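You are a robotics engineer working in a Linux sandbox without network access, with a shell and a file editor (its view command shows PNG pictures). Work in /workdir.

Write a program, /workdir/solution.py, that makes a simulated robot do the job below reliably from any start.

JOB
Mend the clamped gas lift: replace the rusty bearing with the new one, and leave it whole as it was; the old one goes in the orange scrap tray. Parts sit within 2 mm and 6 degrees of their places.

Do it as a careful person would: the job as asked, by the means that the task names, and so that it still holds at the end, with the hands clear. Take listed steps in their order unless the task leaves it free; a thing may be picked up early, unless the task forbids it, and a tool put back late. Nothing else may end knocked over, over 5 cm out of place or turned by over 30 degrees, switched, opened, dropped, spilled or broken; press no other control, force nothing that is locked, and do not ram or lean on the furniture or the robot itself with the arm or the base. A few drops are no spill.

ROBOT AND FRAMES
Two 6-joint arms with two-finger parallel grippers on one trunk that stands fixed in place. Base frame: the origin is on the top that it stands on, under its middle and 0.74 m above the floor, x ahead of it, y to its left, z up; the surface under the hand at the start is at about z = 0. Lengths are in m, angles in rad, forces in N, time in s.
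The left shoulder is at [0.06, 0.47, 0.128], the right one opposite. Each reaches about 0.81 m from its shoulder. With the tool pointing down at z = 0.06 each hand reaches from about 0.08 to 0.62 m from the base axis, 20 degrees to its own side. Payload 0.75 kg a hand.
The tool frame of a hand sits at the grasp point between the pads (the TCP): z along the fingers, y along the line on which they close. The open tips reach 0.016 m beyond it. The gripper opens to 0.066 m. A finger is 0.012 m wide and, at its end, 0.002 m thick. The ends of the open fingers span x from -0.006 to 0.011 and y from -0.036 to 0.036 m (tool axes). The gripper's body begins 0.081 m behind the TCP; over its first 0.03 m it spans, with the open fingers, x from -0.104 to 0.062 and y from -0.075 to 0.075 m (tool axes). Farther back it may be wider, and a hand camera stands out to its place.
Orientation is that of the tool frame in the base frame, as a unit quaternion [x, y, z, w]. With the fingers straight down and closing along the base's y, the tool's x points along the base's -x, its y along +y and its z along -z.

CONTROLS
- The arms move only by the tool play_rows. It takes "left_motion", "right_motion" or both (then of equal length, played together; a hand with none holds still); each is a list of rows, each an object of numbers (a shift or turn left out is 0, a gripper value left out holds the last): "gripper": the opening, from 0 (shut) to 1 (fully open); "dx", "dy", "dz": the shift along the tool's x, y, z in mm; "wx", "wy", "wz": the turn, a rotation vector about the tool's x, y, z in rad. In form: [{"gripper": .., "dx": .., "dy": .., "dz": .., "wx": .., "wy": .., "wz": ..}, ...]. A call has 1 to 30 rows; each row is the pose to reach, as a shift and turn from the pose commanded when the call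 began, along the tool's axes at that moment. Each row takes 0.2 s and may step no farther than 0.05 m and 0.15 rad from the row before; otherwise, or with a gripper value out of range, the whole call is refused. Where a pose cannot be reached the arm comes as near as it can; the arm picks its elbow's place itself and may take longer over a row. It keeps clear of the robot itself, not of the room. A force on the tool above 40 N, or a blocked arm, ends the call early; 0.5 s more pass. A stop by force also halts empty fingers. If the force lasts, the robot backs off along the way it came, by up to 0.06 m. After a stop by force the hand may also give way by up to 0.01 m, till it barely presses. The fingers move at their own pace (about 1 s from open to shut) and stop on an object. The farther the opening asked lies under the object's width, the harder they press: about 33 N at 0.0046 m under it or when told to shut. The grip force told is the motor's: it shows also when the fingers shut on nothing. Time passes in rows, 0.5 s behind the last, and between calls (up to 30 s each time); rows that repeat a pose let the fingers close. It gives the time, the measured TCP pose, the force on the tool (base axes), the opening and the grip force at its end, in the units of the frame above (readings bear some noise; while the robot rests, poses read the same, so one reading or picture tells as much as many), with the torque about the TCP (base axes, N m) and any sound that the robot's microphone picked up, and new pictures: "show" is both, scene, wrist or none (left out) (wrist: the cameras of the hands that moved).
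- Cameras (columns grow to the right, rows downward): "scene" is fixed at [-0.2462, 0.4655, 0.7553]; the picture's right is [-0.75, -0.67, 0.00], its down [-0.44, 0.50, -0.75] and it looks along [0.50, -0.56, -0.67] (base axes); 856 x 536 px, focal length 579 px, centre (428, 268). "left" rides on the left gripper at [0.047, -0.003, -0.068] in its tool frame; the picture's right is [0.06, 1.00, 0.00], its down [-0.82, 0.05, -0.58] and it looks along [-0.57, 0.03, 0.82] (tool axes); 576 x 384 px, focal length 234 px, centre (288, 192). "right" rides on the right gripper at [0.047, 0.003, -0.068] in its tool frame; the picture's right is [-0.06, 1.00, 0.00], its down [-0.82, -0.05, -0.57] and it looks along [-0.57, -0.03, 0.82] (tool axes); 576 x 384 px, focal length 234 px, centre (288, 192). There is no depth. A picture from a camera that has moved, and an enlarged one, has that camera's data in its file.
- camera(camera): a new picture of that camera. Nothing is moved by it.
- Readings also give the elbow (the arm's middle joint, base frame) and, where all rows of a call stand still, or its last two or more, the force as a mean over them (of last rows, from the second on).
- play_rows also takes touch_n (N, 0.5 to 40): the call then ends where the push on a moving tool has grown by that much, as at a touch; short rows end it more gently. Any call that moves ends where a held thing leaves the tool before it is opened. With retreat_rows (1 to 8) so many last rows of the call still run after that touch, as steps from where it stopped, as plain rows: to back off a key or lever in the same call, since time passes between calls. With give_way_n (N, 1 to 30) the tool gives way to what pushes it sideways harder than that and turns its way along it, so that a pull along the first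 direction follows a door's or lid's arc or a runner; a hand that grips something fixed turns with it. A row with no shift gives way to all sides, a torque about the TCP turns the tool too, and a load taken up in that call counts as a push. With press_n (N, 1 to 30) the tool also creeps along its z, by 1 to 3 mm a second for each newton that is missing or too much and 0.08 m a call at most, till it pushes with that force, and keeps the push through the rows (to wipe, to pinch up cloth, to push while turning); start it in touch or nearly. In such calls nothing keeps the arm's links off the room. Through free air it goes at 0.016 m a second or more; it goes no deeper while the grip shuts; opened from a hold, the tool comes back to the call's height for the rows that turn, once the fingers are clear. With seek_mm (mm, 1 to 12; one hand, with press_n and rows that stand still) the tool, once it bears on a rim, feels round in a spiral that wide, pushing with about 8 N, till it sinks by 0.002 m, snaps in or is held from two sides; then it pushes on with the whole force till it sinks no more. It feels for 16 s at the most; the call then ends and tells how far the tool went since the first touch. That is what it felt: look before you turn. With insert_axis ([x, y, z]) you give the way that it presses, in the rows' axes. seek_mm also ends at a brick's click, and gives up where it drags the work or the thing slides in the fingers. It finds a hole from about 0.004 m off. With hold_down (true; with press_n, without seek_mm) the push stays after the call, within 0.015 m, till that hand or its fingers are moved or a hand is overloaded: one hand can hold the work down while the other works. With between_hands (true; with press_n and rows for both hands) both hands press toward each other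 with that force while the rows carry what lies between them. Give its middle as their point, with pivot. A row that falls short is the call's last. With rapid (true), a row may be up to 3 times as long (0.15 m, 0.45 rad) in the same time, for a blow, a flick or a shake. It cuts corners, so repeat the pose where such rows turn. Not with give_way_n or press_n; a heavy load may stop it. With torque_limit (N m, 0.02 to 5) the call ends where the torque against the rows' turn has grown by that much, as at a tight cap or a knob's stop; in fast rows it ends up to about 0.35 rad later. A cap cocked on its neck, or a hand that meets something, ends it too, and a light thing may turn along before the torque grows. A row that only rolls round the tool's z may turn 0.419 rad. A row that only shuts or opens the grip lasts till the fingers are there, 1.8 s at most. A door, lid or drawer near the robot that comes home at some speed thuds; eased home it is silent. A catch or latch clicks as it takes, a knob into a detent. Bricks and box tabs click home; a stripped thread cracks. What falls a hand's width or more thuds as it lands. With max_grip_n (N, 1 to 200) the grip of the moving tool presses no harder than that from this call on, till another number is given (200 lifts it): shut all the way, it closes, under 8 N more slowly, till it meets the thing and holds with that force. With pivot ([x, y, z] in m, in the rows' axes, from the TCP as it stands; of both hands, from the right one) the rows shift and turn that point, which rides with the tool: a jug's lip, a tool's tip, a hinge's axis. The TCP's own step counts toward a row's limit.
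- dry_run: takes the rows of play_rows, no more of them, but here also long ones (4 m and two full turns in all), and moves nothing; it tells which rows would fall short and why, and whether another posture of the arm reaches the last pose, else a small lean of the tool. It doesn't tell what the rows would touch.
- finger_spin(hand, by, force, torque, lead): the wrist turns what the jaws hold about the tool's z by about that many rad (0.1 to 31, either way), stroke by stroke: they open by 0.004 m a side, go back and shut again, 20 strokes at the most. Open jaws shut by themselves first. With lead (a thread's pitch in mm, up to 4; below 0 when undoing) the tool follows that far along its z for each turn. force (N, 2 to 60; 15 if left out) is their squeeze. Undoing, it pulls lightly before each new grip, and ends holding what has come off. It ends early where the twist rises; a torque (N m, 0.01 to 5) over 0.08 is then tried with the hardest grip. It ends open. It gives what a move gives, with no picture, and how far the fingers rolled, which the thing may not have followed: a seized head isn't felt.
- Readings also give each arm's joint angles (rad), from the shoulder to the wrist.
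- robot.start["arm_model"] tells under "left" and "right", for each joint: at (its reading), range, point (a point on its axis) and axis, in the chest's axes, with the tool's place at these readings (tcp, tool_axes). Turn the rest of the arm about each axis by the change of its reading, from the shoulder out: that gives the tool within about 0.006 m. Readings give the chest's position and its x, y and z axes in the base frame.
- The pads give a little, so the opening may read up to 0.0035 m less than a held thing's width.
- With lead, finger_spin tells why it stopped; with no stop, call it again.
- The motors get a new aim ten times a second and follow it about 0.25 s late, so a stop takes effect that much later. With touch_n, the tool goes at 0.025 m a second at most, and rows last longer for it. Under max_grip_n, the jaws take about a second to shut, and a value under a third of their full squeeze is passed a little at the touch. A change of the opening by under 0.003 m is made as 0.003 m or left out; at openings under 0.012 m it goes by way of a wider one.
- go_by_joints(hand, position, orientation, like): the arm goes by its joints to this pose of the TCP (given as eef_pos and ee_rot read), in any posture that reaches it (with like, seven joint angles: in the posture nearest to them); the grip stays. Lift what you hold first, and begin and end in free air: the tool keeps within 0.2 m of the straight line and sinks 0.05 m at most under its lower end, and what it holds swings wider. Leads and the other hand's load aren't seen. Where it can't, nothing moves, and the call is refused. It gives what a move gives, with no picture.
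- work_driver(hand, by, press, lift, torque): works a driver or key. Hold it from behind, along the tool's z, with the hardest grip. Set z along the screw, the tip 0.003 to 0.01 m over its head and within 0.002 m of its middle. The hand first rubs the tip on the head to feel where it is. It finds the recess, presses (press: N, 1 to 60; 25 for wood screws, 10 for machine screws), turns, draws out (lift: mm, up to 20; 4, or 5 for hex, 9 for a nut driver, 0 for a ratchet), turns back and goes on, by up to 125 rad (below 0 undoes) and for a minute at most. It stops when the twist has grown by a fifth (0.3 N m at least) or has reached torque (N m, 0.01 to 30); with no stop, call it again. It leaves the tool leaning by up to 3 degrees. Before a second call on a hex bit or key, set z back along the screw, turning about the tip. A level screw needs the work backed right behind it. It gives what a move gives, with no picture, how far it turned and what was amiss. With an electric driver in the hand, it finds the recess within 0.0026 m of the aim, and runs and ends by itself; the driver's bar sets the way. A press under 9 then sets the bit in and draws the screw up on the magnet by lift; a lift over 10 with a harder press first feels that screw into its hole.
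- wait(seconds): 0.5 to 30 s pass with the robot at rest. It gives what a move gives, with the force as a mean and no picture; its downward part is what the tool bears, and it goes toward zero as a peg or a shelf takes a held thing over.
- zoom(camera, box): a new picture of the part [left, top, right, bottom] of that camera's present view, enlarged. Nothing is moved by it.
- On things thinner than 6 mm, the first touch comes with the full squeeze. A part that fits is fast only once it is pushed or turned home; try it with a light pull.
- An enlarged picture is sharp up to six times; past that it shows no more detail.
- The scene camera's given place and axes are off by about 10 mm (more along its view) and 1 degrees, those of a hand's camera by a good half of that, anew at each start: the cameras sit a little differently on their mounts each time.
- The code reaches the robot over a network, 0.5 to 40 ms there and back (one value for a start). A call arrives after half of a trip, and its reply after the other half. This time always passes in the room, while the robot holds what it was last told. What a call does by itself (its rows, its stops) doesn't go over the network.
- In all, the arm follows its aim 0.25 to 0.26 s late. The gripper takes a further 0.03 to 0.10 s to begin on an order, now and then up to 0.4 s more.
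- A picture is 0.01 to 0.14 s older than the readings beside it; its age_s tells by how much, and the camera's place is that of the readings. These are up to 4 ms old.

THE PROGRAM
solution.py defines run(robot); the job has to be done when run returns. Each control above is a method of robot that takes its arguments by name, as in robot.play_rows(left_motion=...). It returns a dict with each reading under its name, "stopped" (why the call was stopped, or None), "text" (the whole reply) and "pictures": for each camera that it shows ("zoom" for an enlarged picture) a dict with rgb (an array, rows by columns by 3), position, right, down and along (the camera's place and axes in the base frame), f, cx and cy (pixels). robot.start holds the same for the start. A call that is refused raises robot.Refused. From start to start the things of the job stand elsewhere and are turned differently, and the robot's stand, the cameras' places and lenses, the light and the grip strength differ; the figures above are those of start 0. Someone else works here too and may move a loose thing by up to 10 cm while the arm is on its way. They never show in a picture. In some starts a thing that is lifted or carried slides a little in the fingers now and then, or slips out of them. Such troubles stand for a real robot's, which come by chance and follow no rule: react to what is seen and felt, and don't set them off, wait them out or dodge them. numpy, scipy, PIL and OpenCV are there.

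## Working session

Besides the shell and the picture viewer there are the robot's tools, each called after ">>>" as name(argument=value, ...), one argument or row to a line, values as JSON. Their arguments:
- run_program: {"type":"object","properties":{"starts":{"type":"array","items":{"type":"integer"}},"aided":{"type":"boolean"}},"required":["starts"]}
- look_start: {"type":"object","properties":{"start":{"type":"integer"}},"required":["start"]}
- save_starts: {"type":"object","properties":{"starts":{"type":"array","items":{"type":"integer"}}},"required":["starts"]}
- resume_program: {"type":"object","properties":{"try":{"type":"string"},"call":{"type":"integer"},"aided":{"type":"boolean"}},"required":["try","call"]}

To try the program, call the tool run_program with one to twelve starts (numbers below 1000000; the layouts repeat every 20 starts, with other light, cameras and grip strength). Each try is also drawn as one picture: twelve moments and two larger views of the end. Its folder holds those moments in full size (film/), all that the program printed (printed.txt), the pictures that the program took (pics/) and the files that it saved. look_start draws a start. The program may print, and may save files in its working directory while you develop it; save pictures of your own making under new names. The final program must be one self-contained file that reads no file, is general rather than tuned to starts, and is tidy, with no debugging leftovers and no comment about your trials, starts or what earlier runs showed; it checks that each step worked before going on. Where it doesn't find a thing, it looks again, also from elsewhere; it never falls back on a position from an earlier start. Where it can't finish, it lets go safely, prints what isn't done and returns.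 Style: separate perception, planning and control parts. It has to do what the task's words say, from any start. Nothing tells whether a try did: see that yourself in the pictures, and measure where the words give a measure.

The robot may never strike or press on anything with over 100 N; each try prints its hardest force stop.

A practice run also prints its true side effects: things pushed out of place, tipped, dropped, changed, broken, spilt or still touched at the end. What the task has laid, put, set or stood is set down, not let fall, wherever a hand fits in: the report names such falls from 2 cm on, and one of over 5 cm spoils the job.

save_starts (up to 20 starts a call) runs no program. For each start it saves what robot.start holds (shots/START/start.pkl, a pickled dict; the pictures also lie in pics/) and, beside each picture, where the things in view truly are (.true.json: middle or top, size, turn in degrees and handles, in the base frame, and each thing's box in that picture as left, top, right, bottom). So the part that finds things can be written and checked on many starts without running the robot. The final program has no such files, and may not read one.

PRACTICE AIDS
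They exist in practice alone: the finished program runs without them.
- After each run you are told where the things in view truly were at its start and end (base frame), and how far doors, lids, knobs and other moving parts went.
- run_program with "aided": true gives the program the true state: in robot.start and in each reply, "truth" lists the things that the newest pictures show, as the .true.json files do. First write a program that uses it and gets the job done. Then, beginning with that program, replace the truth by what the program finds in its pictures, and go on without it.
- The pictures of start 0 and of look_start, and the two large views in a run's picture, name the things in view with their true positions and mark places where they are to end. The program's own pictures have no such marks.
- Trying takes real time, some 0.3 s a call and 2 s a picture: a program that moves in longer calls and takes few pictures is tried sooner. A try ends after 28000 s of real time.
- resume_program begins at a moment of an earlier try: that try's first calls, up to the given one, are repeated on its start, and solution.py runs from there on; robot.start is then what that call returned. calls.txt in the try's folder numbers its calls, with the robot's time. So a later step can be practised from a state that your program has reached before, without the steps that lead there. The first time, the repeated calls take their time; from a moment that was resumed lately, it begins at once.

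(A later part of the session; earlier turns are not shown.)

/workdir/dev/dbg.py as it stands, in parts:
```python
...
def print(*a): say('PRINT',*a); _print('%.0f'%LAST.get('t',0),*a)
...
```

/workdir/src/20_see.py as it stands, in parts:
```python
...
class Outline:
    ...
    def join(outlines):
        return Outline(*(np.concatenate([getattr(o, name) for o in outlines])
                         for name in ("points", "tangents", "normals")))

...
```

View /tmp/m1043.png

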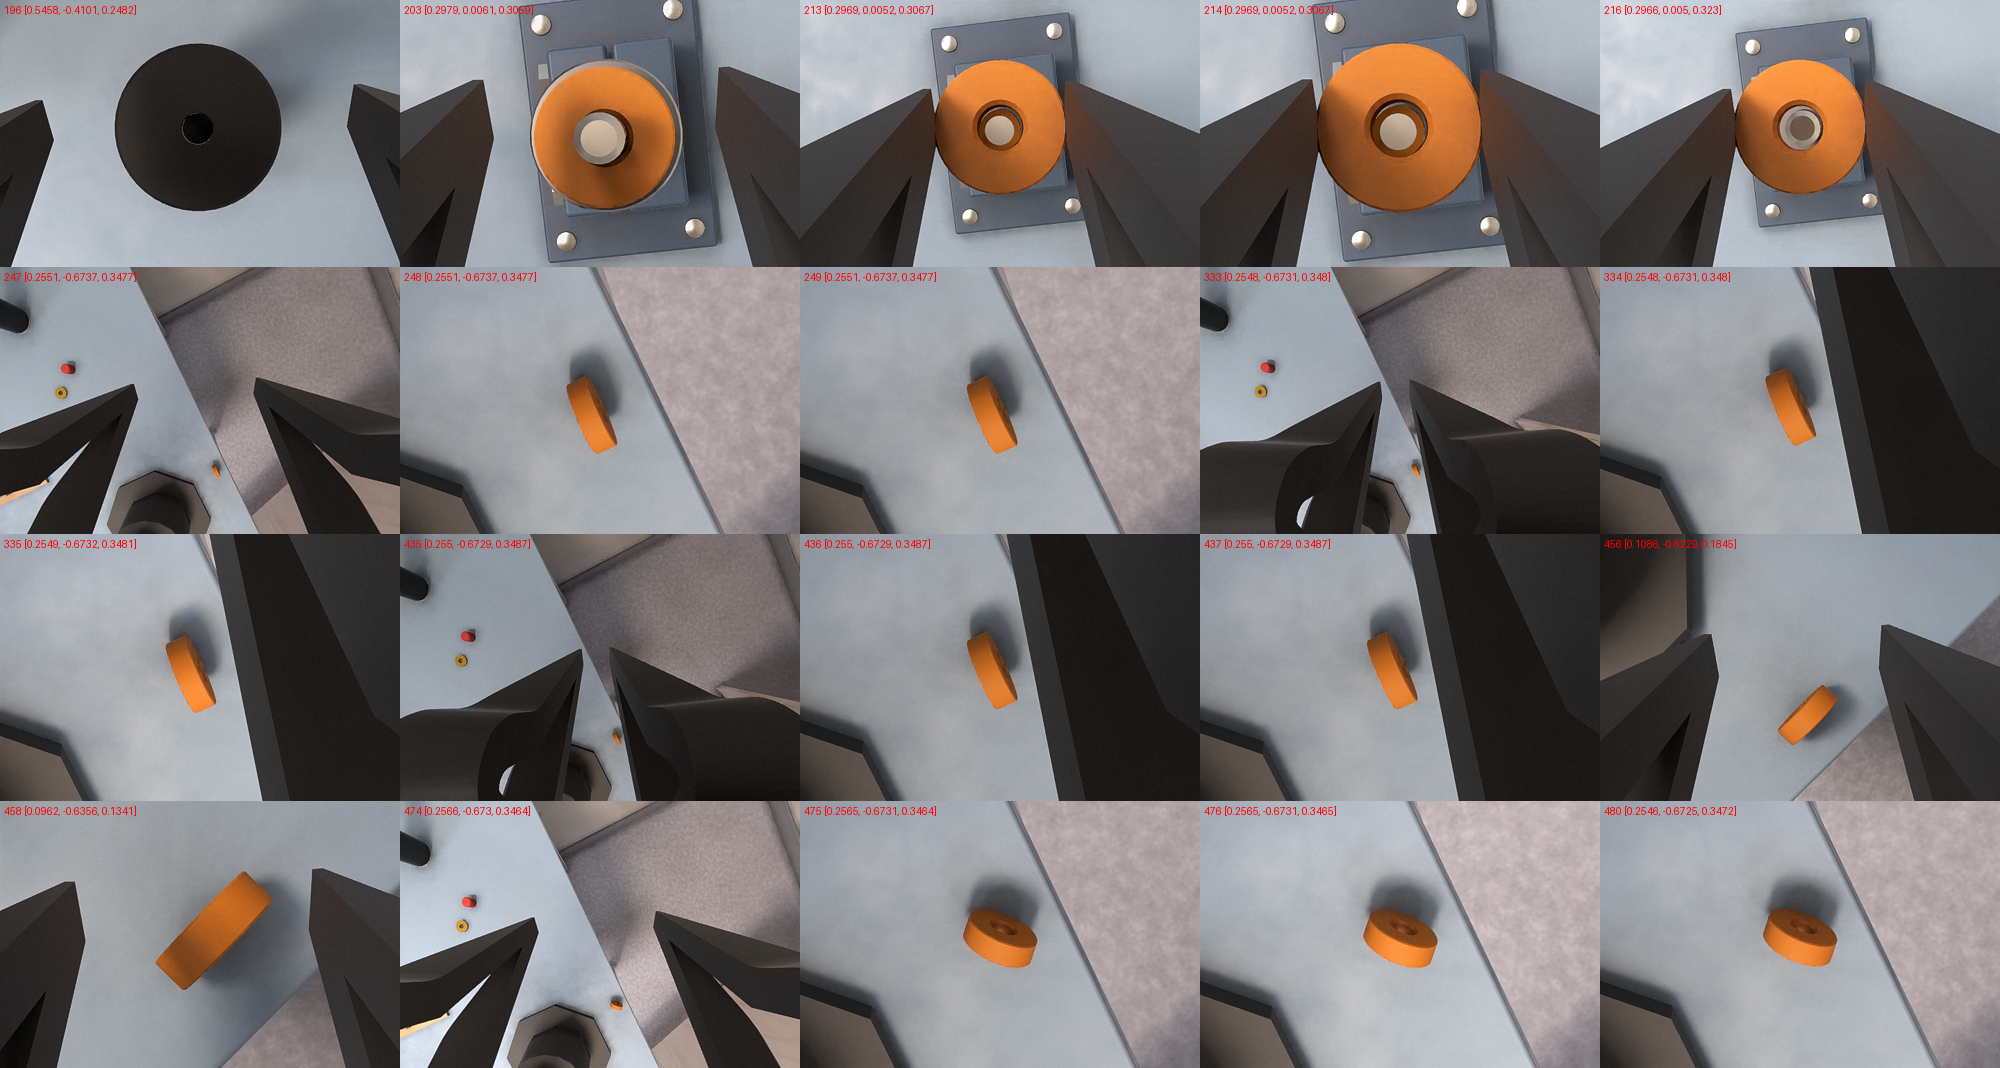

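```bash
cd /workdir && cat dev/slips.py | head -30; python3 - <<'E'
import glob,re,collections
c=collections.Counter(); n=0
for p in sorted(glob.glob('runs/0[4-6]*/printed.txt')):
    t=open(p).read()
    if 'mended' not in t and 'Stopped' not in t: continue
    n+=1
    for m in re.finditer(r'Trying to (.*): it has slipped',t): c[m.group(1)]+=1
print(n,c)
for p in sorted(glob.glob('runs/0[5-6]*/log.txt')):
    L=open(p).read().split('\n')
    for i,l in enumerate(L):
        if 'PRINT' in l and 'take off the cushion ring: it has slipped' in l:
            g=[k for k in L[max(0,i-40):i] if ' grip ' in k or 'check_grip' in k or '!!' in k or 'T cushion' in k]
            print('==',p); print('\n'.join(x[:170] for x in g[-7:]))
E
```

```text
import re,glob,sys,numpy as np
rows=[]; jobs=0
for pat in sys.argv[1:]:
  for f in sorted(glob.glob(f'/workdir/runs/{pat}_*/log.txt')):
    L=open(f).read().split('\n'); jobs+=1
    rod=np.array(re.search(r'T outer tube \[(.*?)\]','\n'.join(L))[1].split(','),float)
    ev=[i for i,l in enumerate(L) if 'PRINT' in l]
    for n,i in enumerate(ev):
        if 'slipped' in L[i] or 'DROPPED' in L[i]:
            name=re.search(r'(retaining cap|brass washer|outer tube|cushion ring|thrust washer|rusty bearing|new bearing)',L[i])[1]
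            j=next((k for k in range(i,len(L)) if re.search(r' grip |PRINT|seated .* True',L[k]) and k>i),len(L)); pos=None
            for l in L[max(0,i-6):j]:
                m=re.search(r'T '+name+r' \[(.*?)\] tilt (\d+)',l)
                if m:
                    p=np.array(m[1].split(','),float)
                    if not(name=='thrust washer' and abs(p[2]-.171)<.002): pos=(p-rod*[1,1,0],int(m[2])); 
            more=0
            for k in ev[n+1:]:
                if name in L[k] and L[k].split('Trying')[-1][:12]==L[i].split('Trying')[-1][:12] and 'slipped' not in L[k] and 'DROPPED' not in L[k]: more+=1
                else: stop='Stopped' in L[k]; break
            t=float(L[i].split()[0]); k2=next((k for k in range(i,len(L)) if 'THREAD' in L[k] or ('LAY_ASIDE' in L[k])),len(L)-2)
            rows.append((f.split('/')[3].replace('start',''),name.split()[0],'D' if 'DROP' in L[i] else 's',pos,more,stop,t))
print(jobs,'jobs',len(rows),'slips')
on=sum(1 for r in rows if r[3] and np.hypot(*r[3][0][:2])<.012 and r[4]==0); print('on rod ok',on)
for r in rows:
    if r[3] and np.hypot(*r[3][0][:2])<.012 and r[4]==0: continue
    p=r[3] and '(%d,%d,%d)t%d'%(*np.round(r[3][0]*1e3),r[3][1])
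    print(r[0],r[1][:3],r[2],'%d'%r[6],p,'+%d'%r[4] if r[4] else '','FAIL' if r[5] else '',end='; ')
128 Counter({'put on the thrust washer': 24, 'take off the cushion ring': 23, 'put on the new bearing': 7, 'put on the brass washer': 7, 'put on the cushion ring': 6, 'take off the brass washer': 4, 'take off the thrust washer': 3, 'put on the outer tube': 3, 'take off the outer tube': 3, 'take off the retaining cap': 1, 'put on the retaining cap': 1})
== runs/050_start438/log.txt
 249.0 #161     grip 22.5 6.7 at [298.6  -1.8 183.3]
 250.9 #162           T cushion ring [0.3, 0.0, 0.203] tilt 0
 250.9 #163     check_grip right -> [ 1.3 -0.1 -1.2]
 253.1 #165           T cushion ring [0.301, 0.001, 0.22] tilt 2
 253.1 #166     check_grip right -> [ 1.2 -0.1 -1.1]
 257.7 #168    !! play_rows {'stopped': 'stopped in row 15 (right hand): the held thing left the tool; the commanded pose is now the measured one', 'heard': 'thud'}
 257.7 #168          T cushion ring [0.277, -0.233, 0.01] tilt 0
== runs/050_start439/log.txt
 248.3 #162     grip 24.3 4.5 at [299.2  -4.8 192. ]
 250.4 #163     !! play_rows {'stopped': 'stopped in row 5 (right hand): the held thing left the tool; the commanded pose is now the measured one'}
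 250.4 #163           T cushion ring [0.3, 0.0, 0.187] tilt 2
== runs/052_start466/log.txt
 261.3 #167           T cushion ring [0.3, 0.0, 0.187] tilt 2
 261.3 #167     grip 24.4 4.6 at [300.1  -6.5 184.7]
 263.3 #168     !! play_rows {'stopped': 'stopped in row 6 (right hand): the held thing left the tool; the commanded pose is now the measured one'}
 263.3 #168           T cushion ring [0.3, 0.0, 0.187] tilt 1
== runs/052_start470/log.txt
 248.0 #169     grip 24.2 7.1 at [304.4 -10.7 182.4]
 250.0 #170           T cushion ring [0.3, 0.0, 0.205] tilt 1
 250.0 #171     check_grip right -> [ 1.9 -0.  -2.6]
 251.7 #173     !! play_rows {'stopped': 'stopped in row 4 (right hand): the held thing left the tool; the commanded pose is now the measured one'}
 251.7 #173           T cushion ring [0.3, 0.0, 0.204] tilt 15
== runs/053_start476/log.txt
 244.5 #167     grip 24.4 6.7 at [298.  -51.3 189. ]
 246.4 #168     !! play_rows {'stopped': 'stopped in row 5 (right hand): the held thing left the tool; the commanded pose is now the measured one'}
 246.4 #168           T cushion ring [0.3, -0.05, 0.187] tilt 2
== runs/054_start490/log.txt
 252.4 #167     grip 24.4 5.3 at [304.4 -12.6 182.6]
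 254.8 #168     !! play_rows {'stopped': 'stopped in row 7 (right hand): the held thing left the tool; the commanded pose is now the measured one'}
 254.8 #168           T cushion ring [0.3, 0.0, 0.204] tilt 11
== runs/060_start306/log.txt
 260.5 #172     grip 24.3 5.9 at [299.9  -5.5 184.4]
 262.7 #173           T cushion ring [0.3, 0.001, 0.206] tilt 7
 262.7 #174     check_grip right -> [ 3.1  0.1 -3.7]
 264.9 #176           T cushion ring [0.3, 0.001, 0.223] tilt 7
 264.9 #177     check_grip right -> [ 3.  -0.1 -2.8]
 268.9 #179    !! play_rows {'stopped': 'stopped in row 13 (right hand): the held thing left the tool; the commanded pose is now the measured one', 'heard': 'thud'}
 268.9 #179          T cushion ring [0.232, -0.307, 0.004] tilt 0
== runs/060_start533/log.txt
 266.6 #178     grip 24.4 6.6 at [296.    0.1 184.3]
 269.0 #179     !! play_rows {'stopped': 'stopped in row 6 (right hand): the held thing left the tool; the commanded pose is now the measured one'}
== runs/063_start601/log.txt
 242.9 #158           T cushion ring [0.3, -0.101, 0.205] tilt 0
 242.9 #159     check_grip right -> [ 2.8 -0.  -2.8]
 245.1 #161           T cushion ring [0.301, -0.1, 0.221] tilt 1
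 245.1 #162     check_grip right -> [ 2.9  0.  -2.5]
 249.9 #164          T cushion ring [0.373, -0.491, 0.245] tilt 2
 252.9 #165     !! play_rows {'stopped': 'stopped in row 10 (right hand): the held thing left the tool; the commanded pose is now the measured one', 'heard': 'thud'}
 252.9 #165           T cushion ring [0.362, -0.49, 0.004] tilt 0
== runs/063_start602/log.txt
 238.0 #161     grip 24.4 6.5 at [248.2 -50.8 184.1]
 239.6 #162     !! play_rows {'stopped': 'stopped in row 4 (right hand): the held thing left the tool; the commanded pose is now the measured one'}
 239.6 #162           T cushion ring [0.25, -0.05, 0.187] tilt 1
== runs/063_start607/log.txt
 242.1 #162     check_grip right -> [ 2.5 -0.  -2.9]
 244.3 #164           T cushion ring [0.251, -0.1, 0.221] tilt 2
 244.3 #165     check_grip right -> [ 2.4 -0.  -2.8]
 244.3 #166          T cushion ring [0.251, -0.099, 0.221] tilt 2
 249.1 #167          T cushion ring [0.372, -0.489, 0.247] tilt 2
 252.6 #168     !! play_rows {'stopped': 'stopped in row 12 (right hand): the held thing left the tool; the commanded pose is now the measured one'}
 252.6 #168           T cushion ring [0.372, -0.486, 0.004] tilt 0
```

```bash
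cd /workdir && cmp solution.py runs/065_start1043/solution.py && cmp solution.py runs/064_start1024/solution.py && echo "solution.py is the tested file"; cat runs/064_*/printed.txt runs/065_*/printed.txt | sed 's/^Trying to [^:]*: //' | cut -c1-60 | sort | uniq -c
```

```text
solution.py is the tested file
      1 Stopped: 8 attempts have failed. Not done: take off the cush
     19 The lift is mended, and the rusty bearing lies in the tray.
      6 it has slipped out of the fingers
      3 it isn't where it should be
      6 no hand reaches it
      1 the fingers missed it
      1 the washer clings to it
```

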